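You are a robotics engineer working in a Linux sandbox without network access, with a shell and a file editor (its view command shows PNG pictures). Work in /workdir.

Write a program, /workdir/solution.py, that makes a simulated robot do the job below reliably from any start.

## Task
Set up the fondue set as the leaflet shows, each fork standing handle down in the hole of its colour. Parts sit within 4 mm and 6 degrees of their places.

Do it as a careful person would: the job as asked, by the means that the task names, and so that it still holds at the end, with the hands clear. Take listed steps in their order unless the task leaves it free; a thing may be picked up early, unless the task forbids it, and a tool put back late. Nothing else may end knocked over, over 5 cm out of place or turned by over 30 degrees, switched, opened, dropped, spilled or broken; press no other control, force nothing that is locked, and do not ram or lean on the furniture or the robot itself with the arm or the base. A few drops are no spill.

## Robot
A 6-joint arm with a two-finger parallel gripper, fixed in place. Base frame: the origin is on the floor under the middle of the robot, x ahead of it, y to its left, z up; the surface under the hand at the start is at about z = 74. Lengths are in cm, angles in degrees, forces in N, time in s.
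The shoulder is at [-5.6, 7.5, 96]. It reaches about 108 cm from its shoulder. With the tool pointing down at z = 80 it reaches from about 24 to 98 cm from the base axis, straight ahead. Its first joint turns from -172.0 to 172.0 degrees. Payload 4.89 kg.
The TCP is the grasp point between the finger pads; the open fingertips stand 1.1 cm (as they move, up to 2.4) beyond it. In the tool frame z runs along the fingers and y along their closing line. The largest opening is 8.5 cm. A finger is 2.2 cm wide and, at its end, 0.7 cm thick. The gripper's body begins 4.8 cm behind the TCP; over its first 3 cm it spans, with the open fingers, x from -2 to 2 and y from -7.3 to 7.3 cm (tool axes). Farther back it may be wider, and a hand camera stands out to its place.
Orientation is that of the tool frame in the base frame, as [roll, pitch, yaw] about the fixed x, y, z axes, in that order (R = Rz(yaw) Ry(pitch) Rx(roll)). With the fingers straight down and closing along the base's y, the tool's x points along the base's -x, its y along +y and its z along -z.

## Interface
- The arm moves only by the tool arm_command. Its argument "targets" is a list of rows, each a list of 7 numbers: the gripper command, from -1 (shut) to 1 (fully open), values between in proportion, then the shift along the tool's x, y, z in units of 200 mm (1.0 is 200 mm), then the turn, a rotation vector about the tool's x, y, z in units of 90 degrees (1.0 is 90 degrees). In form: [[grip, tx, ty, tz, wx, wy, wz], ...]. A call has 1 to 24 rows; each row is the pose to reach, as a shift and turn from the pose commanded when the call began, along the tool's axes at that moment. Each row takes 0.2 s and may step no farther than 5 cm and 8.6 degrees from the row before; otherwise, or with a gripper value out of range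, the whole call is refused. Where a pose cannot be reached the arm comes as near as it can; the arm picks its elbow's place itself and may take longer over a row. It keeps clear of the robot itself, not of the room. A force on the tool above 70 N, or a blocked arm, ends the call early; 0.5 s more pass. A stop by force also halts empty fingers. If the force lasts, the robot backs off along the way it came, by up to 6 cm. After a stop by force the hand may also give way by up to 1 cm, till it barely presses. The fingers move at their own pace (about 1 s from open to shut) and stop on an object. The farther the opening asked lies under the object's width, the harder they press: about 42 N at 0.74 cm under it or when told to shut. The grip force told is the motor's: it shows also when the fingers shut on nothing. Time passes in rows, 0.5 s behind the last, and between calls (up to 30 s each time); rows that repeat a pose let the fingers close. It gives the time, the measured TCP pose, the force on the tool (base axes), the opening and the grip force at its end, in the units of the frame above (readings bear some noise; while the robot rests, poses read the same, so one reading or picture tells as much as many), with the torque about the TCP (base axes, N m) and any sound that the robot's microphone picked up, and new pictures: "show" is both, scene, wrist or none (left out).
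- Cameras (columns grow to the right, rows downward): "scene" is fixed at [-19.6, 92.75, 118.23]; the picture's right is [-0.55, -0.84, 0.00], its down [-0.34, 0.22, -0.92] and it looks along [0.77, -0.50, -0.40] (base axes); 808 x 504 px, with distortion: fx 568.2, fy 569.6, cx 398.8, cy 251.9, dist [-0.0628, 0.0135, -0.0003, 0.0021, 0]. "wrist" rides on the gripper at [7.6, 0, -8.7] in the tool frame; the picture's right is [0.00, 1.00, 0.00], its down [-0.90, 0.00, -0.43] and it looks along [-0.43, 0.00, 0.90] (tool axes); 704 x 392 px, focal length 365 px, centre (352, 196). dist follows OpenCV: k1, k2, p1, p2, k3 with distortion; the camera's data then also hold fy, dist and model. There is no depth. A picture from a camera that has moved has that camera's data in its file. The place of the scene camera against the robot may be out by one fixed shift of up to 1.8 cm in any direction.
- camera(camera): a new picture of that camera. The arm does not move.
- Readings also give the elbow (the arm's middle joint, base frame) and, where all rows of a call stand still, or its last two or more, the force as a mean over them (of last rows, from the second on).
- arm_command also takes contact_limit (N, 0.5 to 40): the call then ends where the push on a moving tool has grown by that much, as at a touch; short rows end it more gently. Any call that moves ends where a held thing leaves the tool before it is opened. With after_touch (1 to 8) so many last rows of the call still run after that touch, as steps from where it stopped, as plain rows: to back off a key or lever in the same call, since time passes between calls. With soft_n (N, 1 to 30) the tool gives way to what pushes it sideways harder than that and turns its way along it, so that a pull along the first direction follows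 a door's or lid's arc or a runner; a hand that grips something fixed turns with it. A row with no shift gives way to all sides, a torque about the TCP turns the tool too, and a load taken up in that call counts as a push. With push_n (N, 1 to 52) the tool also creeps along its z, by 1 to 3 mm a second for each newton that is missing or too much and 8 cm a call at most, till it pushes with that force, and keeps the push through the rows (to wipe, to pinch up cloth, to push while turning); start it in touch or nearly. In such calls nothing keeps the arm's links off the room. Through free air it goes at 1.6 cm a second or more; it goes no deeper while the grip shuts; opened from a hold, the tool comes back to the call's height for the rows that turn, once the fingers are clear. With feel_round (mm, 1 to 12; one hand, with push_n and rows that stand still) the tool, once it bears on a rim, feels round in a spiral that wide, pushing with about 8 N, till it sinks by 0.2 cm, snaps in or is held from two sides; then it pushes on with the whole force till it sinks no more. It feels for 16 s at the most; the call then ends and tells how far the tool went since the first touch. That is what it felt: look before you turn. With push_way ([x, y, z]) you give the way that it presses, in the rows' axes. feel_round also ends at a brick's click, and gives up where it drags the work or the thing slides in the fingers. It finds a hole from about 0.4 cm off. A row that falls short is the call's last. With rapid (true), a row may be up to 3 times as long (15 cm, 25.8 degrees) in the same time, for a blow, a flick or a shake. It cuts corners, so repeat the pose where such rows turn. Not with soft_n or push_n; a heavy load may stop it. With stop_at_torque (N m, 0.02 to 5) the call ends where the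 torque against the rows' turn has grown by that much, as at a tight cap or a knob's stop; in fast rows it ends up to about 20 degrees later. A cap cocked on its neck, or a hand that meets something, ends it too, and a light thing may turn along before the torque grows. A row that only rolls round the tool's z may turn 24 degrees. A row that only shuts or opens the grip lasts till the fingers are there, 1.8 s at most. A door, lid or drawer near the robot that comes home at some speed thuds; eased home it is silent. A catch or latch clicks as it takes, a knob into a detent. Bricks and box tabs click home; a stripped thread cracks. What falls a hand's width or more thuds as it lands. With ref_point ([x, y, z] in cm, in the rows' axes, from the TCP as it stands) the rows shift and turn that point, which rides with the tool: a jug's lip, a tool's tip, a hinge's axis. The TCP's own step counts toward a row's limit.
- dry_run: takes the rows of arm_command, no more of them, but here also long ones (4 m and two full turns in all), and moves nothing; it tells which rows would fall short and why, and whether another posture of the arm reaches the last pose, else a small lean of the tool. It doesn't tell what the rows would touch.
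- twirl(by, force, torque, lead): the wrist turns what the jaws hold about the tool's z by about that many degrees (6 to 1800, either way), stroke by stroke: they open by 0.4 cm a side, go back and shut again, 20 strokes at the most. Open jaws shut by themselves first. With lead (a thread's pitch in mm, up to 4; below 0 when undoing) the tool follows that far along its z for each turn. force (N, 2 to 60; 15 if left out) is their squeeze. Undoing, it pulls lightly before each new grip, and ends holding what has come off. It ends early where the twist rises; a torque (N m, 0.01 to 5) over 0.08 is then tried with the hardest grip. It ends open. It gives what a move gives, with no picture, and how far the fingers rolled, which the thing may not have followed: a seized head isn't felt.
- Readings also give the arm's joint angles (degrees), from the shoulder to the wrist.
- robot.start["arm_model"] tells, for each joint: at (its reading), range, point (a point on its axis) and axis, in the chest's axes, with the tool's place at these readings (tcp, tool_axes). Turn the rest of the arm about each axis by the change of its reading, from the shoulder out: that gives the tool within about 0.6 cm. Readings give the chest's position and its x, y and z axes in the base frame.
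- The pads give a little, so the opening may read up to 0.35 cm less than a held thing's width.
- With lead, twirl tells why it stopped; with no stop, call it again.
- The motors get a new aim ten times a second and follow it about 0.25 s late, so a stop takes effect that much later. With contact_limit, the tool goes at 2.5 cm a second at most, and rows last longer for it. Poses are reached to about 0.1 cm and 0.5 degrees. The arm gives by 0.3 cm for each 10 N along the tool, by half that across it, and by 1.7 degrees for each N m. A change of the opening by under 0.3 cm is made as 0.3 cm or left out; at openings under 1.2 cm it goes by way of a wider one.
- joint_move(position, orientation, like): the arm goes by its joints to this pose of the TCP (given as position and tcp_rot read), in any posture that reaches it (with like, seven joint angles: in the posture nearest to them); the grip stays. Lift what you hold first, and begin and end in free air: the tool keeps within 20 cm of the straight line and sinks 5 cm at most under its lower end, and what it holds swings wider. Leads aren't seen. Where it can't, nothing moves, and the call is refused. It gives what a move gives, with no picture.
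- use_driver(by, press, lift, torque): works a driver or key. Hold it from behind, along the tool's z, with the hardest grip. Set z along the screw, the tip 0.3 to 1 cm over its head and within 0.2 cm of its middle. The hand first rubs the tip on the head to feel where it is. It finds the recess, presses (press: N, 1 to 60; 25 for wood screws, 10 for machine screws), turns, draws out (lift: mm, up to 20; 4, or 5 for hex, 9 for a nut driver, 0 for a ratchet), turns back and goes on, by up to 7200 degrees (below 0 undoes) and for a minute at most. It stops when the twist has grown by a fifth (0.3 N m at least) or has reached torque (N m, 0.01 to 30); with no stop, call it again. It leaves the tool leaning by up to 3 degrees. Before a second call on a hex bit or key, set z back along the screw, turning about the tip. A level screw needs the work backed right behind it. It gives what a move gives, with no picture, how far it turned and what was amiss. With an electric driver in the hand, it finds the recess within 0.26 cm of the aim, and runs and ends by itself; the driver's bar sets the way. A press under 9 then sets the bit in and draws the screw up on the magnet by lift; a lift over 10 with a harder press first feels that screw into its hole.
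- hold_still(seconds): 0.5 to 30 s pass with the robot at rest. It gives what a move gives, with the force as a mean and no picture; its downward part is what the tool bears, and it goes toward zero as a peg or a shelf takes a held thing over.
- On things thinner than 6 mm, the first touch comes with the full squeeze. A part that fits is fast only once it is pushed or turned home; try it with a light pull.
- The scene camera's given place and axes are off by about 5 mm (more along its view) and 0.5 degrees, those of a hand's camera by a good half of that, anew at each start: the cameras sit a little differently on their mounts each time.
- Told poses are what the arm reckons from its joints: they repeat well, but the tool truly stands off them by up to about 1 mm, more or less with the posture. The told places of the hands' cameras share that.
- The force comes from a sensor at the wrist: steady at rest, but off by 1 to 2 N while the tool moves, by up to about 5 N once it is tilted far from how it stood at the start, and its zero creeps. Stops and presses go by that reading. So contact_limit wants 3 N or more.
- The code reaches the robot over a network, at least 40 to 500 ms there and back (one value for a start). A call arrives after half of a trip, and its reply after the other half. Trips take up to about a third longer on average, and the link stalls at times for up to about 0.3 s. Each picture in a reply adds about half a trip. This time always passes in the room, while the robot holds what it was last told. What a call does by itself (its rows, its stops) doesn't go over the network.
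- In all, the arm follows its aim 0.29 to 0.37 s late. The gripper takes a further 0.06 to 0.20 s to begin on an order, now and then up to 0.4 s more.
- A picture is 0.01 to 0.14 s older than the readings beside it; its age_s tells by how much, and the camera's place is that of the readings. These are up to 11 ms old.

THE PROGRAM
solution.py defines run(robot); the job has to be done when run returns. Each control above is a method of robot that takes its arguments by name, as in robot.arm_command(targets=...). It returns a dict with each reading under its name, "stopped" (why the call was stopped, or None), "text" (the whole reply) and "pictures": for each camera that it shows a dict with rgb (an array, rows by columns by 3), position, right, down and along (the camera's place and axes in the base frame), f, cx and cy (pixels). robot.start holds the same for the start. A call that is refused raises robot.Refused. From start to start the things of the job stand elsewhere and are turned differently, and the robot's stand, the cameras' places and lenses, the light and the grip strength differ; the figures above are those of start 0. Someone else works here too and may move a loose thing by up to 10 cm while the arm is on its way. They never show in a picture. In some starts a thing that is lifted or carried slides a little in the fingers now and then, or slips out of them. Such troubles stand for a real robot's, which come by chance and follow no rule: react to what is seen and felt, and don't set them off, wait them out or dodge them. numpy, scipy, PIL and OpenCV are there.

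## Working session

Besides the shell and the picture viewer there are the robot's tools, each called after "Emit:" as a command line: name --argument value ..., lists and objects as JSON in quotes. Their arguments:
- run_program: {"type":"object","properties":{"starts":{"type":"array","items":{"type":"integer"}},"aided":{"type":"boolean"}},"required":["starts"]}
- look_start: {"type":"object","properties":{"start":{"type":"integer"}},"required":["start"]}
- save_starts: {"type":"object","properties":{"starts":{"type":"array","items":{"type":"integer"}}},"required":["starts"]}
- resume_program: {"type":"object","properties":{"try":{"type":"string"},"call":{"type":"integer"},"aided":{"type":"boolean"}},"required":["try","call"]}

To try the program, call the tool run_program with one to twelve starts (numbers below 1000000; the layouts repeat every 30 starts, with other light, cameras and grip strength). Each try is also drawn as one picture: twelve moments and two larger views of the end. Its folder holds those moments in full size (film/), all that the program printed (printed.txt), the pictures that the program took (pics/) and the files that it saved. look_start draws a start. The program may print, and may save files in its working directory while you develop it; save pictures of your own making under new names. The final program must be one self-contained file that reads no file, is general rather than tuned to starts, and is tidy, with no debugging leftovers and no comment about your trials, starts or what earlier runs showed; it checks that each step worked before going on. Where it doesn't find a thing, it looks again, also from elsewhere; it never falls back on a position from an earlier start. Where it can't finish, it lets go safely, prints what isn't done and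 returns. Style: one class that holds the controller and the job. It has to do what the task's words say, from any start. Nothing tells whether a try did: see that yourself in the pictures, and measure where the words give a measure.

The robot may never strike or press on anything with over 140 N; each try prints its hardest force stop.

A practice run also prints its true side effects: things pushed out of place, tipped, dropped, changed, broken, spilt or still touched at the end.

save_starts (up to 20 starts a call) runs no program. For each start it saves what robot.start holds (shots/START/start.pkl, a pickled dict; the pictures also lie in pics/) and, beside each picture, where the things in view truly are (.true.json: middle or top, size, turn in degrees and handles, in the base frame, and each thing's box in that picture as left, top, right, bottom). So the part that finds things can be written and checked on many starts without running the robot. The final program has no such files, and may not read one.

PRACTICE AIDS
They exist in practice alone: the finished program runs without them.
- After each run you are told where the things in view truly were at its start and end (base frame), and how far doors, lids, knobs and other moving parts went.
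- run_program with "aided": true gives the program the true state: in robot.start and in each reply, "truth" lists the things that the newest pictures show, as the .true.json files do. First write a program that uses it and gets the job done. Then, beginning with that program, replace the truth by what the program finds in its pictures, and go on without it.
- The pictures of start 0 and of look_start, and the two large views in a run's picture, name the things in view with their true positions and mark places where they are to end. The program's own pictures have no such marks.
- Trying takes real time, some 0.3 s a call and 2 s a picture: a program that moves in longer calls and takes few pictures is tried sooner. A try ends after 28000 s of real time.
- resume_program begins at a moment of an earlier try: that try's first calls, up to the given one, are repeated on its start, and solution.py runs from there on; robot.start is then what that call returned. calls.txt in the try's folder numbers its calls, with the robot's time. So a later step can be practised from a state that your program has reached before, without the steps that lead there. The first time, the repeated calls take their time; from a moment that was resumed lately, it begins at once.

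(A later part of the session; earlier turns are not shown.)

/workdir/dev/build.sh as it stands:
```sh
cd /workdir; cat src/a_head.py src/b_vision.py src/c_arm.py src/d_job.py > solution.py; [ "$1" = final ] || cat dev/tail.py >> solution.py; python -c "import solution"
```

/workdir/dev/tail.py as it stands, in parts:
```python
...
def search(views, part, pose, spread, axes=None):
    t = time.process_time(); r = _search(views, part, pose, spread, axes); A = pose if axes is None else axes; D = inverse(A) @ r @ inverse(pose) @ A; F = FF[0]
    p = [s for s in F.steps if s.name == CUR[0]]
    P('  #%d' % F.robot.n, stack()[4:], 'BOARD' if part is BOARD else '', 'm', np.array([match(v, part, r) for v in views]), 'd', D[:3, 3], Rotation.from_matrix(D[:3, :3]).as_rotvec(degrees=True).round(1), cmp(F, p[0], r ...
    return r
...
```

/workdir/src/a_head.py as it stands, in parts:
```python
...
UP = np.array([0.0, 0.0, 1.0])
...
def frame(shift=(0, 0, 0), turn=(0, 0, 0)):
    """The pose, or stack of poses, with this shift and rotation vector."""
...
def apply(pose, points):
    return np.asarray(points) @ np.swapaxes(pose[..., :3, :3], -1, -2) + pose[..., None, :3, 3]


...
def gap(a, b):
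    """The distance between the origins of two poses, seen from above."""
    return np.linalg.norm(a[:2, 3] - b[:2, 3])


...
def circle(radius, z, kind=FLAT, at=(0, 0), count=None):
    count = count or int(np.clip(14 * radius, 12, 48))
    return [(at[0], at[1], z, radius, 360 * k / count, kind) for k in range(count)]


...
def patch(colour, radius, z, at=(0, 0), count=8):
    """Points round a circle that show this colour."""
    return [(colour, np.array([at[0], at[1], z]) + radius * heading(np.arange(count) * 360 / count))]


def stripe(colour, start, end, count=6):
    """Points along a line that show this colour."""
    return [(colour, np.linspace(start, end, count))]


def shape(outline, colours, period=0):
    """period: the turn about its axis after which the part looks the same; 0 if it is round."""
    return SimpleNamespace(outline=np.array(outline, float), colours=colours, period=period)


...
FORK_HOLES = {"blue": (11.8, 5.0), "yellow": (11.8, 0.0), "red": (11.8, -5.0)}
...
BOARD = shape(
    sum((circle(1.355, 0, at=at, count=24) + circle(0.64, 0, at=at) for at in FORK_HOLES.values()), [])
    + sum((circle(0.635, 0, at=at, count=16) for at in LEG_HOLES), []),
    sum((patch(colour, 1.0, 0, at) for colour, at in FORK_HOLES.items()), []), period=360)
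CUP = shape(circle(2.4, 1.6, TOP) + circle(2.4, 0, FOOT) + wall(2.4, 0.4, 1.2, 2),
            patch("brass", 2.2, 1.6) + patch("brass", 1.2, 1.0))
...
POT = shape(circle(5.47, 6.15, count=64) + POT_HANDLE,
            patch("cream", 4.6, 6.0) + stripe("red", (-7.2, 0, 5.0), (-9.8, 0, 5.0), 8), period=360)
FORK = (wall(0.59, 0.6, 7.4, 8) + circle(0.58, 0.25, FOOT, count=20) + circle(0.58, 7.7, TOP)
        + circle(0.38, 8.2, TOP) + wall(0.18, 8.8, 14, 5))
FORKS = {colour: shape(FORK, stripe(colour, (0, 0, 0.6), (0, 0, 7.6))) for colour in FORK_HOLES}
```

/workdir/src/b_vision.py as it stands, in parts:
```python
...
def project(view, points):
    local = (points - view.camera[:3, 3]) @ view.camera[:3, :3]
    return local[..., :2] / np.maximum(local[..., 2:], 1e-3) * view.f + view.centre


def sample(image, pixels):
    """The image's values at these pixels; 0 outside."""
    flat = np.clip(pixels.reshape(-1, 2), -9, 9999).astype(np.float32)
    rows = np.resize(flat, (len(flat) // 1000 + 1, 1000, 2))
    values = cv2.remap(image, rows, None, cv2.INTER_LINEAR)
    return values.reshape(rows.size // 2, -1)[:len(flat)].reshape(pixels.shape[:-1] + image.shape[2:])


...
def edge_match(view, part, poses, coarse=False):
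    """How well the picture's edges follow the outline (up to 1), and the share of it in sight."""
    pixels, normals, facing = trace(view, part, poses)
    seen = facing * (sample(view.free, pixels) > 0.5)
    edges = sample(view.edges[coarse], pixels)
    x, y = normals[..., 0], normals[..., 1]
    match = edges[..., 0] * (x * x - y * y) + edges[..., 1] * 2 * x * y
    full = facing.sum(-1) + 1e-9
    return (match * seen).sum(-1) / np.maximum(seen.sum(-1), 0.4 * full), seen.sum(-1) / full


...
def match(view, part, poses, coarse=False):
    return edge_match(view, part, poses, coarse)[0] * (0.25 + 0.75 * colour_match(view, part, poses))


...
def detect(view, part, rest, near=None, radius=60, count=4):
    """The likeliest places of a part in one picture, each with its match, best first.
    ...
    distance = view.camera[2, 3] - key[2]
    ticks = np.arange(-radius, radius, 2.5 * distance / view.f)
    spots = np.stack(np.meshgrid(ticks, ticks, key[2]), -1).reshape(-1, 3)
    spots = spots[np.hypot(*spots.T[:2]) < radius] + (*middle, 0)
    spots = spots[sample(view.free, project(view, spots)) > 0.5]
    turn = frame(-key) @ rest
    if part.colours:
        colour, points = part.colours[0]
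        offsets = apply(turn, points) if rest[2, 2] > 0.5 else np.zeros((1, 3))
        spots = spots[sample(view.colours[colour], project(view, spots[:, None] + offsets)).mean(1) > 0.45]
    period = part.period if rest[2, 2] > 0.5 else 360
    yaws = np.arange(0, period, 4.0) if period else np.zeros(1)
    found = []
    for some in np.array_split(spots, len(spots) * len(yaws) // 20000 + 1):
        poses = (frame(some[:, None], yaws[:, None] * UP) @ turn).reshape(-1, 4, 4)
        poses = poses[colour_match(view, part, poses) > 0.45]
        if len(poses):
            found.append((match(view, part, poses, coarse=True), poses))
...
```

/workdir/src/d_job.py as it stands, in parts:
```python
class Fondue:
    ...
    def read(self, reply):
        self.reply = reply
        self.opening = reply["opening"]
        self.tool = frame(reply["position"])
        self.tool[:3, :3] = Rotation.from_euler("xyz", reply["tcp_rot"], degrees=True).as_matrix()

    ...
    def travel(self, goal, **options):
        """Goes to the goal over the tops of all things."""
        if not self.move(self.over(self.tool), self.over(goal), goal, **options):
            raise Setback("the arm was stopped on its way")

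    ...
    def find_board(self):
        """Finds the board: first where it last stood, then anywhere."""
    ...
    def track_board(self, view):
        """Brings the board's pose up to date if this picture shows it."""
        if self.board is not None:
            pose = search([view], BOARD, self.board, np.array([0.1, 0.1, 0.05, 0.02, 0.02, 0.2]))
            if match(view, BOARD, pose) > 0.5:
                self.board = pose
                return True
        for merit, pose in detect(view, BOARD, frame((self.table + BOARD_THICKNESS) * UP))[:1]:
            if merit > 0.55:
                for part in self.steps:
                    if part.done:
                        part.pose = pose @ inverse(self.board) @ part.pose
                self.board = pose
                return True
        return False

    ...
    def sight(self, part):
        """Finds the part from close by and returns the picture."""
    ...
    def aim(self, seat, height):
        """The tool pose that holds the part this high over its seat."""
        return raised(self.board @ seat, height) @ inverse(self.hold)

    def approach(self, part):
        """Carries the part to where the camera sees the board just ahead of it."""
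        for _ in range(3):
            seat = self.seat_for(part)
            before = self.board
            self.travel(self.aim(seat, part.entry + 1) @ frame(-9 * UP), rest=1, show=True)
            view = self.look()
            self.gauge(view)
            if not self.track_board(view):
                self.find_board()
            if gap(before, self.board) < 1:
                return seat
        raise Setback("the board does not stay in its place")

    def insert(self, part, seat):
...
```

```bash
cd /workdir; cut -c1-190 runs/009_start12/out.txt
```

```text
  #1 find_board>track_board detect other 0.97[45.4 50. ] 0.53[61.4 34.8] 0.50[48.2 38.3] 0.49[62.9 35.5] 0.3s
  #2 brate BOARD m [0.97] d [ 0.09  0.18 -0.1 ] [ 0.  -0.1  0. ] 
  #3 brate BOARD m [0.98] d [ 0.11  0.52 -0.01] [-0.2 -0.2 -0.2] 
  #4 brate BOARD m [0.99] d [-0.16  0.24 -0.01] [ 0.1 -0.2 -0. ] 
  #5 brate BOARD m [0.99] d [ 0.02  0.09 -0.05] [-0.1 -0.2 -0. ] 
  #6 brate BOARD m [0.98] d [ 0.31  0.1  -0.04] [ 0.1 -0.5  0. ] 
  #7 brate BOARD m [0.99] d [-0.01  0.26 -0.07] [ 0.2 -0.3 -0. ] 
  #8 brate BOARD m [0.98] d [ 0.19  0.3  -0.1 ] [ 0.1 -0.1 -0.1] 
CAL [45.68 50.2  76.87] -37.301963791015154 [ 7.7  -0.17 -9.2 ] [(array([45.6 , 50.11, 75.4 ]), -37.0)]
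  #9 survey>spot detect candle cup 0.77[14.5 65.9] 0.1s
  #9 survey>spot detect tea light 0.98[22.  59.3] 0.36[-16.9  78.5] 0.35[27.2 84.3] 0.33[10.1 65.9] 0.6s
  #9 survey>spot detect leg 1 0.76[23.5 68.6] 0.69[19.  72.5] 0.60[28.  64.7] 0.52[63.9 71.5] 1.0s
  #9 survey>spot detect leg 1 0.76[23.5 68.6] 0.69[19.  72.5] 0.60[28.  64.7] 0.52[63.9 71.5] 1.0s
  #9 survey>spot detect leg 1 0.76[23.5 68.6] 0.69[19.  72.5] 0.60[28.  64.7] 0.52[63.9 71.5] 0.9s
  #9 survey>spot detect ring 0.83[30.1 76.2] 0.20[28.6 75.4] 0.19[31.3 75.3] 0.18[29. 77.] 0.7s
  #9 survey>spot detect pot 0.36[56.  73.4] 0.34[53.6 79. ] 0.32[58.9 70.6] 0.30[59.9 69.4] 16.0s
  #9 survey>spot detect blue fork  0.0s
  #9 survey>spot detect yellow fork  0.0s
  #9 survey>spot detect red fork 0.14[58.7 74.5] 0.1s
  #10 survey>spot detect pot 0.93[76.4 26.4] 0.51[75.1 25.7] 0.48[76.1 24.7] 0.41[78.1 25.5] 10.9s
  #10 survey>spot detect blue fork 0.69[53.4 28. ] 0.37[57.4 20.7] 0.29[52.7 29.3] 0.20[56.5 22.3] 0.3s
  #10 survey>spot detect yellow fork 0.65[60.5 31.9] 0.39[64.5 24.5] 0.28[59.7 33.1] 0.15[63.6 26.1] 0.3s
  #10 survey>spot detect red fork 0.67[56.9 30. ] 0.36[61.  22.6] 0.32[72.3 39. ] 0.27[72.3 36.5] 0.4s
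== candle cup t 61.1 # 10
  #11 put>pick>sight>spot detect candle cup 0.96[14.5 65.8] 0.17[13.2 65.3] 0.16[15.1 67.2] 0.1s
  #12 pick  m [0.96 0.95] d [ 0.06  0.04 -0.07] [ 0.4 -0.1 -0. ] err [0.04 0.06 0.08] lean 0.4/0 yaw -0.0/-41.0
  #18 approach>gauge  m [0.87] d [ 0.11 -0.03 -0.17] [-0.1 -0.9  0. ] err [ 0.13  0.11 -0.08] lean 1.1/0 yaw -22.3/-66.0
  #18 approach>track_board BOARD m [0.88] d [ 0.01 -0.02 -0.04] [ 0. -0. -0.] 
  #19 insert>gauge  m [0.91] d [-0.04 -0.01  0.07] [ 0.1  0.2 -0. ] err [ 0.1   0.1  -0.07] lean 0.5/2 yaw -22.3/-66.0
  #19 insert>track_board BOARD m [0.91] d [ 0.01 -0.    0.02] [ 0. -0.  0.] 
  #24 STOP put>insert>move stopped in row 11: the force on the tool changed b [45.63 50.18 79.23] F [0.2, 0.3, 0.9] op 4.76
  #24 insert>gauge  m [0.85] d [ 0.25  0.   -0.13] [ 0.   2.6 -0. ] err [ 0.17  0.31 -0.16] lean 2.6/0 yaw -22.6/-67.0
  #24 release in board [-0.01  0.13 -0.2 ] lean 2.6 tool [52.8 -1.2 -0.1] F [0.2, 0.3, 0.9]
  #27 check>track_board BOARD m [0.98] d [-0.03  0.    0.  ] [ 0. -0.  0.] 
  #27 check  m [0.97] d [-0.02 -0.11  0.19] [ 2.7 -0.8 -0. ] err [-0.03  0.07  0.23] lean 2.8/0 yaw -22.4/-67.0
== tea light t 113.6 # 27
  #28 put>pick>sight>spot detect tea light 0.90[22.  59.3] 0.23[17.5 58.8] 0.22[24.  62.6] 0.19[26.5 59.7] 0.4s
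  #29 pick  m [0.9  0.88] d [ 0.09  0.02 -0.22] [ 0.6 -0.3  0. ] err [-0.01  0.    0.2 ] lean 0.7/0 yaw 0.0/-41.0
  #36 approach>gauge  m [0.4] d [ 0.11 -0.04 -0.18] [-0.  -0.2  0. ] err [ 0.04  0.08 -0.03] lean 0.3/1 yaw -22.1/-63.0
  #36 approach>track_board BOARD m [0.89] d [ 0.01 -0.03 -0.01] [ 0. -0.  0.] 
  #37 insert>gauge  m [0.46] d [ 0.02 -0.01 -0.03] [ 0.1 -0.5 -0. ] err [ 0.07  0.12 -0.06] lean 0.8/1 yaw -22.2/-63.0
  #37 insert>track_board BOARD m [0.89] d [0.01 0.03 0.02] [ 0.  -0.  -0.1] 
  #39 STOP put>insert>move stopped in row 12: the force on the tool changed b [45.55 50.11 80.57] F [0.2, 0.4, 1.1] op 3.76
  #39 insert>gauge  m [0.41] d [-0.12 -0.    0.16] [ 0.1 -0.2 -0. ] err [-0.01 -0.03  0.05] lean 0.2/0 yaw -22.7/-64.0
  #39 release in board [ 0.01 -0.14  0.04] lean 0.2 tool [52.2 -0.7 -0.6] F [0.2, 0.4, 1.1]
  #42 check>track_board BOARD m [0.98] d [ 0.   -0.   -0.01] [ 0.  -0.   0.1] 
  #42 check  m [0.94] d [-0.07 -0.19  0.25] [ 0.7 -0.3  0.5] err [-0.08 -0.07  0.34] lean 0.8/0 yaw -21.8/-64.0
== leg 1 t 148.8 # 42
  #43 put>pick>sight>spot detect leg 1 0.77[19.  72.5] 0.73[23.5 68.6] 0.66[27.9 64.7] 0.27[25.1 64.9] 0.7s
  #44 pick  m [0.73 0.69] d [ 0.02 -0.03 -0.13] [-0.3  0.2 -0. ] err [0.   0.02 0.09] lean 0.4/0 yaw -0.0/-41.0
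  #50 approach>gauge  m [0.68] d [ 0.17 -0.03 -0.17] [-0.  -0.5  0. ] err [ 0.15  0.12 -0.08] lean 0.7/1 yaw -37.5/-78.0
  #50 approach>track_board BOARD m [0.98] d [-0.07 -0.04  0.02] [ 0.  -0.   0.1] 
  #51 insert>gauge  m [0.69] d [-0.07 -0.01  0.08] [ 0.2 -0.2 -0. ] err [0.1  0.05 0.02] lean 0.4/0 yaw -37.0/-78.0
  #51 insert>track_board BOARD m [0.98] d [ 0.05  0.04 -0.01] [ 0.  -0.  -0.1] 
  #53 STOP put>insert>move stopped in row 22: the force on the tool changed b [49.13 54.79 82.52] F [0.1, 0.3, 0.6] op 1.2
  #53 release in board [ 0.03  0.01 -0.05] lean 0.0 tool [52.5 -0.9 -0.2] F [0.1, 0.3, 0.6]
  #56 check>track_board BOARD m [0.93] d [-0.04 -0.03 -0.02] [ 0. -0.  0.] 
  #56 check  m [0.8] d [0.   0.46 0.06] [ 3.1  0.3 -0. ] err [0.15 0.15 0.08] lean 3.2/0 yaw -37.2/-78.0
  #57 check>track_board BOARD m [0.93] d [0.01 0.04 0.  ] [ 0.  -0.  -0.1] 
  #57 check  m [0.81] d [0.4  0.2  0.06] [ 1.7 -2.5  0. ] err [ 0.24 -0.03  0.09] lean 3.0/0 yaw -37.4/-78.0
== leg 2 t 189.2 # 57
  #58 put>pick>sight>spot detect leg 1 0.73[27.8 64.7] 0.72[19.  72.5] 0.38[16.8 72.8] 0.37[23.8 65.8] 0.6s
  #59 pick  m [0.73 0.72] d [-0.03 -0.02 -0.01] [-0.2  0.3  0. ] err [-0.05  0.01  0.15] lean 0.4/0 yaw 0.0/-41.0
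  #66 approach>gauge  m [0.67] d [ 0.05 -0.04 -0.05] [-0.1 -0.9 -0. ] err [0.11 0.05 0.06] lean 1.1/0 yaw -37.3/-78.0
  #66 approach>track_board BOARD m [0.98] d [ 0.06 -0.02 -0.01] [ 0. -0.  0.] 
  #67 insert>gauge  m [0.72] d [ 0.04  0.01 -0.04] [0.1 0.1 0. ] err [ 0.12  0.04 -0.  ] lean 0.2/0 yaw -37.3/-78.0
  #67 insert>track_board BOARD m [0.98] d [ 0.03 -0.03 -0.03] [ 0. -0. -0.] 
  #70 STOP put>insert>move stopped in row 22: the force on the tool changed b [39.88 50.86 82.59] F [0.1, 0.0, 0.5] op 1.2
  #70 release in board [0.02 0.03 0.06] lean 0.3 tool [38.  -0.9  0. ] F [0.1, 0.0, 0.5]
  #73 check>track_board BOARD m [0.9] d [-0.05 -0.02  0.03] [ 0. -0.  0.] 
  #73 check  m [0.81] d [-0.03  0.47  0.06] [3.1 0.2 0. ] err [0.1  0.25 0.07] lean 3.1/0 yaw -37.3/-78.0
  #74 check>track_board BOARD m [0.9] d [-0.02  0.05  0.04] [ 0. -0. -0.] 
  #74 check  m [0.74] d [0.39 0.21 0.08] [ 1.7 -2.3 -0. ] err [0.18 0.08 0.13] lean 2.9/0 yaw -37.4/-78.0
== leg 3 t 231.5 # 74
  #75 put>pick>sight>spot detect leg 1 0.68[28.  64.7] 0.26[30.4 65.4] 0.25[20.  69.7] 0.25[31.2 69.3] 0.7s
  #76 pick  m [0.7  0.75] d [ 0.03 -0.02 -0.12] [-0.3  0.4  0. ] err [-0.03  0.    0.07] lean 0.6/0 yaw 0.0/-41.0
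  #83 approach>gauge  m [0.68] d [-0.08 -0.03  0.16] [ 0.2 -1.5  0. ] err [ 0.02 -0.07  0.2 ] lean 1.2/0 yaw 7.4/-34.0
  #83 approach>track_board BOARD m [0.94] d [0.06 0.01 0.01] [ 0. -0.  0.] 
  #84 insert>gauge  m [0.68] d [ 0.06 -0.01 -0.09] [-0.   0.1  0. ] err [ 0.05 -0.01  0.17] lean 0.2/1 yaw 7.7/-33.0
  #84 insert>track_board BOARD m [0.94] d [-0.02  0.01 -0.  ] [-0.  0. -0.] 
  #88 STOP put>insert>move stopped in row 21: the force on the tool changed b [47.93 44.91 82.54] F [0.0, 0.0, 0.8] op 1.2
  #88 release in board [0.02 0.05 0.09] lean 0.2 tool [68.1 -1.1 -0.1] F [0.0, 0.0, 0.8]
  #91 check>track_board BOARD m [0.86] d [0.01 0.   0.02] [ 0. -0. -0.] 
  #91 check  m [0.71] d [0.2  0.14 0.03] [ 1.2 -1.4 -0. ] err [0.11 0.08 0.11] lean 1.8/0 yaw 7.7/-33.0
== ring t 271.1 # 91
  #92 put>pick>sight>spot detect ring 0.86[30.1 76.2] 0.20[29.  77.3] 0.16[29.5 74.7] 0.13[30.6 73.7] 2.5s
  #93 pick  m [0.87 0.9 ] d [0.01 0.03 0.04] [0.3 0.1 0.1] err [-0.03  0.04  0.03] lean 0.4/0 yaw 78.8/-41.0
  #102 approach>gauge  m [0.83] d [ 0.04 -0.   -0.48] [-1.5 -0.4  0.5] err [-0.03  0.09 -0.09] lean 1.6/3 yaw 83.0/-37.0
  #102 approach>track_board BOARD m [0.65] d [-0.07 -0.03 -0.01] [ 0.  -0.   0.1] 
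  #103 insert>gauge  m [0.88] d [-0.04 -0.03  0.29] [-1.3 -0.4 -0. ] err [-0.03  0.12 -0.02] lean 1.2/1 yaw 83.0/-37.0
  #103 insert>track_board BOARD m [0.77] d [ 0.02  0.01 -0.  ] [ 0. -0. -0.] 
  #105 STOP put>insert>move stopped in row 16: the force on the tool changed b [51.31 49.48 86.16] F [-0.5, -0.5, 0.3] op 2.52
  #105 insert>gauge  m [0.85] d [ 0.01 -0.01  0.03] [0.3 0.4 0.1] err [0.03 0.07 0.06] lean 0.3/0 yaw 83.0/-37.0
  #105 release in board [ 0.   -0.04 -0.  ] lean 0.3 tool [82.3 -0.2  2.9] F [-0.5, -0.5, 0.3]
  #108 check>track_board BOARD m [0.73] d [-0.04 -0.03 -0.02] [ 0.   0.  -0.1] 
  #108 check  m [0.8] d [-0.08  0.02  0.02] [ 0.2  1.  -0.1] err [-0.02  0.04  0.06] lean 1.0/0 yaw 82.6/-37.0
== pot t 313.0 # 108
  #109 put>pick>sight>spot detect pot 0.91[76.8 26.3] 0.47[77.9 25.5] 0.40[76.4 24.9] 0.35[78.3 26.9] 1.8s
  #110 pick  m [0.91 0.97] d [-0.14  0.08  0.35] [-0.8 -0.2  0. ] err [ 0.01 -0.01  0.04] lean 0.8/0 yaw -59.7/-61.0
  #118 approach>gauge  m [0.76] d [-0.    0.   -0.22] [-0.3 -0.6 -0.7] err [ 0.03  0.05 -0.08] lean 1.0/1 yaw -38.1/-39.0
  #118 approach>track_board BOARD m [0.71] d [0.03 0.02 0.01] [0. 0. 0.] 
  #119 insert>gauge  m [0.77] d [-0.03 -0.01  0.05] [-0.3 -0.  -0. ] err [ 0.05  0.01 -0.03] lean 0.5/1 yaw -37.2/-38.0
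  #119 insert>track_board BOARD m [0.69] d [0.05 0.02 0.02] [ 0. -0. -0.] 
  #121 STOP put>insert>move stopped in row 14: the force on the tool changed b [50.04 46.96 89.91] F [0.2, -0.8, -1.7] op 0.6
  #121 insert>gauge  m [0.77] d [-0.02 -0.01  0.07] [-0.2 -0.1 -0. ] err [0.09 0.03 0.04] lean 0.1/0 yaw -37.3/-38.0
  #121 release in board [ 0.02 -0.   -0.03] lean 0.1 tool [53.8 -0.5  0.8] F [0.2, -0.8, -1.7]
  #124 check>track_board BOARD m [0.66] d [-0.02 -0.   -0.02] [-0.  0. -0.] 
  #124 check  m [0.97] d [ 0.09 -0.18  0.2 ] [-0.8 -0.5  0.3] err [-0.08 -0.08  0.22] lean 1.0/0 yaw -37.0/-38.0
== blue fork t 352.1 # 124
  #125 put>pick>sight>spot detect blue fork 0.67[53.5 28. ] 0.49[57.2 21. ] 0.40[52.8 29.4] 0.36[56.6 22.3] 0.4s
  #127 pick  m [0.66 0.64] d [ 0.01 -0.   -0.13] [-0.3 -0.2  0.1] err [-0.12  0.19  0.06] lean 89.6/90 yaw 118.5/119.0
  #134 approach>gauge  m [0.4] d [ 0.17 -0.04  0.32] [-0.1  1.1  0. ] err [ 0.2  -0.16  0.17] lean 0.8/1 yaw -38.0/142.0
  #134 approach>track_board BOARD m [0.49] d [-0.    0.01  0.04] [-0.   0.  -0.1] 
  #134 put>approach>track_board detect other 0.49[45.7 50.2] 0.28[46.6 51.2] 0.20[44.7 48.6] 0.17[48.3 52.7] 0.4s
  #135 approach>find_board>track_board BOARD m [0.66] d [-0.04 -0.02  0.01] [ 0. -0.  0.] 
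  #136 insert>gauge  m [0.37] d [0.01 0.01 0.02] [-0.1 -0.1  0. ] err [ 0.21 -0.2   0.12] lean 0.3/2 yaw -37.3/143.0
  #136 insert>track_board BOARD m [0.45] d [ 0.04 -0.03  0.02] [-0.  -0.  -0.1] 
  #136 put>insert>track_board detect other 0.45[45.6 50.2] 0.20[56.7 34.2] 0.19[58.4 34.2] 0.18[45.8 43.5] 0.4s
  #140 STOP put>insert>move stopped in row 21: the force on the tool changed b [59.07 46.31 80.89] F [0.5, -0.4, 2.5] op 1.16
  #140 release in board [0.04 0.03 0.07] lean 0.2 tool [-36.7 -63.8   0.9] F [0.5, -0.4, 2.5]
  #143 check>track_board BOARD m [0.62] d [0.01 0.06 0.02] [ 0. -0.  0.] 
  #143 check  m [0.61] d [0.08 0.38 0.03] [ 3.1 -0.6 -0. ] err [-0.12 -0.12  0.09] lean 3.3/0 yaw -37.3/143.0
  #144 check>track_board BOARD m [0.78] d [-0.01  0.01 -0.  ] [ 0. -0.  0.] 
  #144 check  m [0.58] d [0.34 0.13 0.04] [ 1.2 -2.9 -0. ] err [-0.17  0.04  0.1 ] lean 3.1/0 yaw -37.3/143.0
== yellow fork t 415.4 # 144
  #145 put>pick>sight>spot detect yellow fork 0.67[60.5 31.9] 0.44[64.3 24.9] 0.42[59.8 33.2] 0.36[63.6 26.2] 0.3s
  #147 pick  m [0.64 0.53] d [ 0.03 -0.   -0.09] [ 0.2  0.1 -0.3] err [-0.11  0.26  0.03] lean 90.3/90 yaw 118.4/118.0
  #157 approach>gauge  m [0.53] d [-0.06 -0.04  0.41] [-0.2  0.9  0. ] err [ 0.34 -0.26  0.27] lean 0.7/1 yaw -37.7/142.0
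  #157 approach>track_board BOARD m [0.5] d [ 0.09 -0.04 -0.02] [-0.  -0.  -0.1] 
  #158 insert>gauge  m [0.65] d [ 0.03 -0.01  0.04] [-0.1 -0.1  0. ] err [ 0.41 -0.27  0.31] lean 0.2/2 yaw -37.2/143.0
  #158 insert>track_board BOARD m [0.31] d [ 0.01 -0.05 -0.01] [-0. -0.  0.] 
  #158 put>insert>track_board detect other  0.2s
  #163 STOP put>insert>move stopped in row 19: the force on the tool changed b [56.38 42.11 80.94] F [0.9, 0.0, 1.6] op 1.16
  #163 release in board [0.1  0.03 0.32] lean 0.4 tool [-36.5 -63.9   0.9] F [0.9, 0.0, 1.6]
  #166 check>track_board BOARD m [0.56] d [-0.06  0.02  0.  ] [-0.   0.   0.1] 
  #166 check  m [0.51] d [0.1  0.34 0.05] [ 2.7 -0.5  0. ] err [-0.1  -0.11  0.1 ] lean 2.8/0 yaw -37.3/143.0
  #167 check>track_board BOARD m [0.66] d [ 0.01 -0.02  0.01] [ 0. -0.  0.] 
  #167 check  m [0.57] d [0.29 0.16 0.04] [ 1.  -2.5 -0. ] err [-0.16  0.03  0.1 ] lean 2.8/0 yaw -37.3/143.0
== red fork t 474.3 # 167
  #168 put>pick>sight>spot detect red fork 0.67[57. 30.] 0.43[60.8 23. ] 0.41[56.3 31.3] 0.37[60.1 24.3] 0.4s
  #170 pick  m [0.65 0.62] d [-0.01 -0.03 -0.14] [-0.4 -0.2  0.1] err [-0.12  0.23  0.02] lean 89.5/90 yaw 118.3/118.0
  #177 approach>gauge  m [0.52] d [ 0.17 -0.03  0.16] [-0.3  0.9  0. ] err [ 0.16 -0.18  0.13] lean 0.9/1 yaw -37.3/143.0
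  #177 approach>track_board BOARD m [0.38] d [ 0.08 -0.02 -0.03] [-0.  -0.  -0.1] 
  #177 put>approach>track_board detect other 0.38[45.7 50.1] 0.29[54.1 34.7] 0.26[56.  34.3] 0.23[52.4 35.4] 0.6s
  #178 approach>find_board>track_board BOARD m [0.53] d [-0.02 -0.03 -0.  ] [ 0. -0.  0.] 
  #179 STOP put>insert>move stopped in row 15: the force on the tool passed it [53.62 40.19 93.16] F [-0.5, 0.7, 3.0] op 1.16
  #179 insert>gauge  m [0.61] d [ 0.05 -0.02  0.18] [0.1 0.2 0. ] err [ 0.23 -0.1   0.39] lean 14.4/16 yaw -21.2/159.0
  #179 insert>track_board BOARD m [0.03] d [-0.03 -0.11  0.  ] [-0. -0. -0.] 
  #179 put>insert>track_board detect other  0.1s
  #184 STOP put>insert>move stopped in row 20: the force on the tool changed b [52.98 38.33 81.09] F [2.8, -0.4, 1.4] op 1.16
  #184 release in board [ 0.1  -0.02  0.24] lean 0.2 tool [-36.4 -63.9   0.9] F [2.8, -0.4, 1.4]
  #187 check>track_board BOARD m [0.43] d [0.04 0.02 0.03] [ 0.  -0.   0.1] 
  #187 put>check>track_board detect other 0.43[45.7 50.2] 0.22[46.6 51.3] 0.16[44.7 48.6] 0.13[57.6 59.8] 0.3s
  #187 check  m [0.5] d [0.08 0.1  0.04] [ 0.9 -0.2  0. ] err [-0.11  0.01  0.1 ] lean 1.0/0 yaw -37.3/143.0
END t 535.1 calls 188 cpu 61.537129349
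```

```bash
cd /workdir; python - <<'E'
import re
def sub(f,a,b):
    s=open(f).read(); assert a in s,(f,a); open(f,'w').write(s.replace(a,b))
sub('src/d_job.py','''            if not self.track_board(view):
                self.find_board()
            if gap(before, self.board) < 1:
                return seat
''','''            if not self.track_board(view):
                self.find_board()
                self.travel(self.aim(seat, part.entry + 1) @ frame(-9 * UP))
            if gap(before, self.board) < 1:
                return seat
''')
sub('src/d_job.py','''            if match(view, BOARD, pose) > 0.5:
                self.board = pose''','''            if edge_match(view, BOARD, pose)[1] > 24:
                self.board = pose''')
sub('src/d_job.py','detect(view, BOARD, frame(','detect(view, BOARD_MARKS, frame(')
sub('src/b_vision.py','''(up to 1), and the share of it in sight."""''','''(up to 1), and how many points they bear out."""''')
sub('src/b_vision.py','''    match = edges[..., 0] * (x * x - y * y) + edges[..., 1] * 2 * x * y
    full = facing.sum(-1) + 1e-9
    return (match * seen).sum(-1) / np.maximum(seen.sum(-1), 0.4 * full), seen.sum(-1) / full''','''    support = ((edges[..., 0] * (x * x - y * y) + edges[..., 1] * 2 * x * y) * seen).sum(-1)
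    return support / np.maximum(seen.sum(-1), 0.4 * facing.sum(-1) + 1), support''')
sub('src/b_vision.py',"offsets = apply(turn, points) if rest[2, 2] > 0.5 else np.zeros((1, 3))\n        spots = spots[sample(view.colours[colour], project(view, spots[:, None] + offsets)).mean(1) > 0.45]","shown = sample(view.colours[colour], project(view, spots[:, None] + apply(turn, points)))\n        spots = spots[shown.mean(1) > 0.45]")
sub('src/a_head.py','''CUP = shape(''','''BOARD_MARKS = shape(sum((circle(1.355, 0, at=at) for at in FORK_HOLES.values()), []), BOARD.colours, period=360)
CUP = shape(''')
sub('src/a_head.py','''patch("cream", 4.6, 6.0) + stripe("red", (-7.2, 0, 5.0), (-9.8, 0, 5.0), 8)''','''patch("red", 0.4, 5.0, (-8.5, 0)) + patch("cream", 4.6, 6.0)''')
sub('src/a_head.py','''shape(FORK, stripe(colour, (0, 0, 0.6), (0, 0, 7.6)))''','''shape(FORK, sum((patch(colour, 0.1, z, count=2) for z in (4, 1, 2.5, 5.5, 7.2)), []))''')
sub('src/a_head.py','''def stripe(colour, start, end, count=6):
    """Points along a line that show this colour."""
    return [(colour, np.linspace(start, end, count))]


''','')
sub('dev/tail.py',"np.array([match(v, part, r) for v in views]), 'd'","np.array([match(v, part, r) for v in views]), '%.0f' % edge_match(views[-1], part, r)[1], 'd'")
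E
sh dev/build.sh
```

```text
(no output)
```

Emit:
run_program --starts '[5,13,16,9]' --aided true

```text
start 5: the program ran to its end; ended at 499 s after 188 calls; force stops 0; side effects: none; picture: runs/010_start5/film.png
truly, at the start (base frame, cm): fondue board middle [41.0, 48.0, 75.4], turned -58.0 degrees; stand leg middle [9.9, 72.2, 79.4], turned -35.0 degrees; stand leg middle [14.8, 68.8, 79.4], turned -35.0 degrees; stand leg middle [19.7, 65.3, 79.4], turned -35.0 degrees; candle cup middle [6.1, 65.1, 75.2], turned -35.0 degrees; tea light middle [14.2, 59.4, 75.2], turned -35.0 degrees; pot ring middle [20.6, 76.9, 75.7], turned -35.0 degrees; fondue pot middle [65.3, 29.5, 77.6], turned -29.0 degrees; red fondue fork middle [57.5, 16.1, 76.0], turned 152.0 degrees; yellow fondue fork middle [59.4, 19.6, 76.0], turned 152.0 degrees; blue fondue fork middle [55.5, 12.6, 76.0], turned 152.0 degrees; burner tray middle [15.9, 70.4, 75.0], turned -35.0 degrees
truly, at the end (base frame, cm): fondue board middle [40.9, 48.0, 75.4], turned -58.0 degrees; stand leg middle [44.3, 53.6, 79.6], turned -94.0 degrees; stand leg middle [34.2, 53.3, 79.6], turned -124.0 degrees; stand leg middle [39.5, 44.7, 79.6], turned -64.0 degrees; candle cup middle [39.3, 50.5, 77.0], turned -94.0 degrees; tea light middle [39.2, 50.5, 77.9], turned -79.0 degrees; pot ring middle [39.4, 50.6, 83.8], turned -59.0 degrees; fondue pot middle [38.2, 52.6, 86.6], turned -60.0 degrees; red fondue fork middle [41.3, 37.9, 84.2], turned 122.0 degrees; yellow fondue fork middle [45.6, 40.4, 84.2], turned 122.0 degrees; blue fondue fork middle [49.8, 43.0, 84.2], turned 121.0 degrees; pot tray middle [61.8, 23.4, 75.1], turned -29.0 degrees; fondue set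 leaflet middle [64.1, 70.2, 87.3], turned -37.0 degrees
check failed leg 1
check failed leg 3
check failed blue fork
check failed red fork

start 13: the program ran to its end; ended at 576 s after 199 calls; force stops 0; side effects: none; picture: runs/010_start13/film.png
truly, at the start (base frame, cm): fondue board middle [54.3, 47.1, 75.4], turned -61.0 degrees; stand leg middle [26.3, 72.3, 79.4], turned -48.0 degrees; stand leg middle [30.3, 67.8, 79.4], turned -48.0 degrees; stand leg middle [34.3, 63.3, 79.4], turned -48.0 degrees; candle cup middle [21.0, 66.2, 75.2], turned -48.0 degrees; tea light middle [27.7, 58.7, 75.2], turned -48.0 degrees; pot ring middle [37.8, 74.5, 75.7], turned -48.0 degrees; fondue pot middle [83.5, 27.3, 77.6], turned -62.0 degrees; red fondue fork middle [69.8, 20.2, 76.0], turned 120.0 degrees; yellow fondue fork middle [73.3, 22.1, 76.0], turned 120.0 degrees; blue fondue fork middle [66.2, 18.3, 76.0], turned 120.0 degrees; burner tray middle [31.8, 69.1, 75.0], turned -48.0 degrees
truly, at the end (base frame, cm): fondue board middle [54.3, 47.1, 75.4], turned -61.0 degrees; stand leg middle [47.9, 52.8, 79.6], turned -109.0 degrees; stand leg middle [58.0, 52.6, 79.6], turned -109.0 degrees; stand leg middle [52.8, 44.0, 79.6], turned -64.0 degrees; candle cup middle [52.9, 49.7, 77.0], turned -95.0 degrees; tea light middle [52.8, 49.7, 77.9], turned -80.0 degrees; pot ring middle [52.9, 49.8, 83.8], turned -61.0 degrees; fondue pot middle [51.7, 51.8, 86.6], turned -60.0 degrees; red fondue fork middle [54.2, 37.0, 84.2], turned 118.0 degrees; yellow fondue fork middle [58.5, 39.4, 84.2], turned 118.0 degrees; blue fondue fork middle [62.9, 41.8, 84.2], turned 118.0 degrees; pot tray middle [77.3, 24.1, 75.1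], turned -62.0 degrees; fondue set leaflet middle [79.8, 69.7, 87.3], turned -58.0 degrees
check failed leg 2
check failed blue fork
check failed red fork

start 16: the program ran to its end; ended at 516 s after 162 calls; force stops 0; side effects: fondue blue is still touched; picture: runs/010_start16/film.png
truly, at the start (base frame, cm): fondue board middle [49.5, 48.2, 75.4], turned -26.0 degrees; stand leg middle [19.0, 71.8, 79.4], turned -37.0 degrees; stand leg middle [23.8, 68.2, 79.4], turned -37.0 degrees; stand leg middle [28.7, 64.6, 79.4], turned -37.0 degrees; candle cup middle [15.1, 64.7, 75.2], turned -37.0 degrees; tea light middle [23.1, 58.8, 75.2], turned -37.0 degrees; pot ring middle [29.8, 76.2, 75.7], turned -37.0 degrees; fondue pot middle [71.8, 28.3, 77.6], turned -37.0 degrees; red fondue fork middle [62.2, 16.1, 76.0], turned 145.0 degrees; yellow fondue fork middle [64.6, 19.3, 76.0], turned 145.0 degrees; blue fondue fork middle [59.9, 12.9, 76.0], turned 145.0 degrees; burner tray middle [25.0, 69.8, 75.0], turned -37.0 degrees; fondue set leaflet middle [69.9, 71.4, 87.3], turned -44.0 degrees
truly, at the end (base frame, cm): fondue board middle [49.5, 48.2, 75.4], turned -26.0 degrees; stand leg middle [40.9, 49.1, 79.6], turned -48.0 degrees; stand leg middle [49.3, 54.7, 79.6], turned -63.0 degrees; stand leg middle [50.0, 44.7, 79.6], turned -33.0 degrees; candle cup middle [46.8, 49.5, 77.0], turned -82.0 degrees; tea light middle [43.9, 51.1, 78.3], turned -67.0 degrees; pot ring middle [46.8, 49.5, 83.8], turned -26.0 degrees; fondue pot middle [44.7, 50.7, 86.6], turned -29.0 degrees; red fondue fork middle [62.2, 16.1, 76.0], turned 143.0 degrees; yellow fondue fork middle [64.6, 19.3, 76.0], turned 143.0 degrees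; blue fondue fork middle [66.3, 45.4, 92.8], turned 154.0 degrees; pot tray middle [67.5, 22.8, 75.1], turned -37.0 degrees; fondue set leaflet middle [69.9, 71.4, 87.3], turned -44.0 degrees
candle cup it is no longer where it was seen
tea light it slipped out of the fingers
tea light it is not to be seen
tea light it is not to be seen
blue fork the arm was stopped on its way

start 9: the program ran to its end; ended at 475 s after 195 calls; force stops 0; side effects: none; picture: runs/010_start9/film.png
truly, at the start (base frame, cm): fondue board middle [52.1, 45.6, 75.4], turned -68.0 degrees; stand leg middle [21.2, 68.4, 79.4], turned -34.0 degrees; stand leg middle [26.2, 65.0, 79.4], turned -34.0 degrees; stand leg middle [31.2, 61.7, 79.4], turned -34.0 degrees; candle cup middle [17.6, 61.2, 75.2], turned -34.0 degrees; tea light middle [25.9, 55.6, 75.2], turned -34.0 degrees; pot ring middle [31.8, 73.3, 75.7], turned -34.0 degrees; fondue pot middle [75.9, 26.3, 77.6], turned -37.0 degrees; red fondue fork middle [66.3, 14.1, 76.0], turned 145.0 degrees; yellow fondue fork middle [68.7, 17.3, 76.0], turned 145.0 degrees; blue fondue fork middle [63.9, 10.9, 76.0], turned 145.0 degrees; burner tray middle [27.3, 66.7, 75.0], turned -34.0 degrees
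truly, at the end (base frame, cm): fondue board middle [52.1, 45.6, 75.4], turned -68.0 degrees; stand leg middle [46.4, 52.0, 79.6], turned -102.0 degrees; stand leg middle [56.4, 50.6, 79.6], turned -113.0 degrees; stand leg middle [50.2, 42.6, 79.6], turned -60.0 degrees; candle cup middle [51.0, 48.3, 77.0], turned -87.0 degrees; tea light middle [50.9, 48.4, 77.9], turned -72.0 degrees; pot ring middle [51.0, 48.3, 83.8], turned -68.0 degrees; fondue pot middle [50.1, 50.6, 86.6], turned -69.0 degrees; red fondue fork middle [50.8, 35.6, 84.2], turned 112.0 degrees; yellow fondue fork middle [55.4, 37.5, 84.2], turned 112.0 degrees; blue fondue fork middle [60.1, 39.3, 84.2], turned 112.0 degrees; pot tray middle [71.6, 20.7, 75.1], turned -37.0 degrees; fondue set leaflet middle [74.4, 68.9, 87.3], turned -54.0 degrees
check failed leg 2
check failed leg 3
check failed blue fork
check failed red fork
```

```bash
cd /workdir; grep -v "survey>spot\|brate" runs/010_start16/out.txt | cut -c1-190 | sed -n '1,30p'; echo ...; tail -12 runs/010_start16/out.txt | cut -c1-190; grep -h "CAL\|END" runs/010*/out.txt; for s in 5 13 9; do echo $s; grep -h "release\|SETBACK\|STOP put>insert" runs/010_start$s/out.txt | grep -c STOP; done
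```

```text
  #1 find_board>track_board detect other 0.97[47.  48.9] 0.73[47.3 46.7] 0.70[67.9 37.8] 0.66[47.9 43.8] 0.2s
CAL [46.77 49.5  76.86] -26.20223495088592 [ 7.45  0.06 -8.2 ] [(array([46.8 , 49.52, 75.4 ]), -26.0)]
== candle cup t 65.3 # 13
  #14 put>pick>sight>spot detect candle cup 0.92[15.1 64.8] 0.1s
  #15 pick  m [ 0.92 -0.04] -5 d [ 0.01  0.01 -0.01] [ 0.1 -0.2 -0. ] err [-1.64  2.56  0.15] lean 0.3/0 yaw -0.0/-37.0
SETBACK candle cup #15 put>pick it is no longer where it was seen
== candle cup t 77.4 # 16
  #17 put>pick>sight>spot detect candle cup 0.93[16.7 62.2] 0.13[15.9 60.8] 0.1s
  #18 pick  m [0.94 0.89] 45 d [ 0.02  0.02 -0.02] [ 0.2 -0.2 -0. ] err [-0.02  0.03  0.04] lean 0.3/0 yaw -0.0/-37.0
  #27 approach>gauge  m [0.81] 32 d [ 0.08  0.01 -0.28] [ 0.  -1.2 -0. ] err [ 0.07  0.09 -0.07] lean 1.4/0 yaw -41.1/-81.0
  #27 approach>track_board BOARD m [0.87] 136 d [-0.01  0.02 -0.  ] [ 0. -0. -0.] 
  #28 insert>gauge  m [0.8] 31 d [-0.02  0.    0.04] [ 0.   0.1 -0. ] err [ 0.05  0.11 -0.01] lean 0.3/1 yaw -41.6/-82.0
  #28 insert>track_board BOARD m [0.87] 136 d [ 0.02 -0.01  0.02] [ 0. -0.  0.] 
  #30 STOP put>insert>move stopped in row 11: the force on the tool changed b [46.82 49.55 79.43] F [0.2, 0.1, 0.2] op 4.72
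  #30 insert>gauge  m [0.79] 30 d [-0.07  0.    0.09] [-0.1 -0.7 -0. ] err [-0.01 -0.02  0.04] lean 0.6/0 yaw -41.1/-81.0
  #30 release in board [ 0.02 -0.01 -0.04] lean 0.6 tool [64.  -0.9 -0. ] F [0.2, 0.1, 0.2]
  #33 check>track_board BOARD m [0.97] 151 d [ 0.01 -0.02 -0.03] [ 0.  -0.  -0.1] 
  #33 check  m [0.76] 49 d [ 0.   -0.07  0.25] [ 1.3 -0.   0.4] err [-0.07 -0.08  0.3 ] lean 1.3/0 yaw -40.9/-81.0
== tea light t 121.6 # 33
  #34 put>pick>sight>spot detect tea light 0.85[23.1 58.8] 0.23[24.  53.6] 0.21[18.7 57.5] 0.19[24.9 62.2] 0.4s
  #35 pick  m [0.86 0.88] 38 d [ 0.05  0.01 -0.17] [ 0.5 -0.3 -0.1] err [-0.   -0.02  0.16] lean 0.6/0 yaw -0.1/-37.0
  #41 STOP put>approach>travel>move stopped in row 15: the held thing left the tool; t [46.76 49.56 91.17] F [0.1, 0.7, -0.2] op 3.36
SETBACK tea light #41 put>approach>travel>move it slipped out of the fingers
== tea light t 147.1 # 42
  #43 put>pick>sight>spot detect tea light 0.24[23.9 53.7] 0.16[19.7 57.1] 0.16[22.6 55.1] 0.15[16.9 59. ] 0.4s
  #44 put>pick>sight>spot detect tea light 0.29[31.7 66.5] 0.24[24.3 53.5] 0.20[34.2 67.3] 0.18[28.3 59.5] 0.4s
  #50 put>pick>sight>spot detect tea light 0.58[44.4 52.5] 0.0s
  #51 put>pick>sight>spot detect tea light 0.44[44.1 51.1] 0.0s
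SETBACK tea light #51 put>pick>sight it is not to be seen
== tea light t 197.8 # 52
...
  #146 STOP put>insert>move stopped in row 13: the force on the tool changed b [51.68 47.07 89.89] F [-0.5, 0.0, -1.5] op 0.59
  #146 insert>gauge  m [0.76] 30 d [-0.   -0.    0.03] [-0.1 -0.2 -0. ] err [ 0.   -0.08  0.1 ] lean 0.8/0 yaw -26.6/-29.0
  #146 release in board [0.05 0.12 0.05] lean 0.8 tool [63.3 -0.2  0.6] F [-0.5, 0.0, -1.5]
  #149 check>track_board BOARD m [0.68] 105 d [-0.02 -0.03  0.  ] [ 0. -0. -0.] 
  #149 check  m [0.95] 76 d [ 0.12 -0.13  0.2 ] [-1.2 -0.6 -1.1] err [-0.04 -0.21  0.22] lean 1.3/0 yaw -27.3/-29.0
== blue fork t 473.5 # 149
  #150 put>pick>sight>spot detect blue fork 0.58[52.  18.8] 0.47[58.7 13.7] 0.43[50.6 19.7] 0.42[57. 15.] 0.5s
  #151 put>pick>sight>spot detect blue fork 0.70[52.  18.8] 0.43[58.7 13.7] 0.26[50.8 19.8] 0.23[57.5 14.5] 0.4s
  #152 pick  m [0.69 0.62] 34 d [-0.01 -0.01 -0.01] [-0.4 -0.5 -0.1] err [-0.17  0.1   0.07] lean 89.4/90 yaw 143.2/143.0
  #162 STOP put>approach>travel>move REACH [67.9  44.59 89.78] F [0.8, 1.6, -1.8] op 1.15
SETBACK blue fork #162 put>approach>travel the arm was stopped on its way
END t 515.2 calls 162 cpu 45.07082922
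CAL [52.81 49.72 76.77] -61.43303143104544 [ 7.45 -0.15 -8.9 ] [(array([52.85, 49.72, 75.4 ]), -61.0)]
END t 575.8 calls 199 cpu 34.110205319
CAL [46.77 49.5  76.86] -26.20223495088592 [ 7.45  0.06 -8.2 ] [(array([46.8 , 49.52, 75.4 ]), -26.0)]
END t 515.2 calls 162 cpu 45.07082922
CAL [39.35 50.5  76.78] -58.50694163147323 [ 7.87  0.09 -8.69] [(array([39.41, 50.54, 75.4 ]), -58.0)]
END t 498.8 calls 188 cpu 34.792476842
CAL [51.04 48.4  76.79] -68.00090327644855 [ 7.47 -0.26 -8.15] [(array([50.98, 48.38, 75.4 ]), -68.0)]
END t 474.5 calls 195 cpu 31.725739225
5
10
13
10
9
10
```

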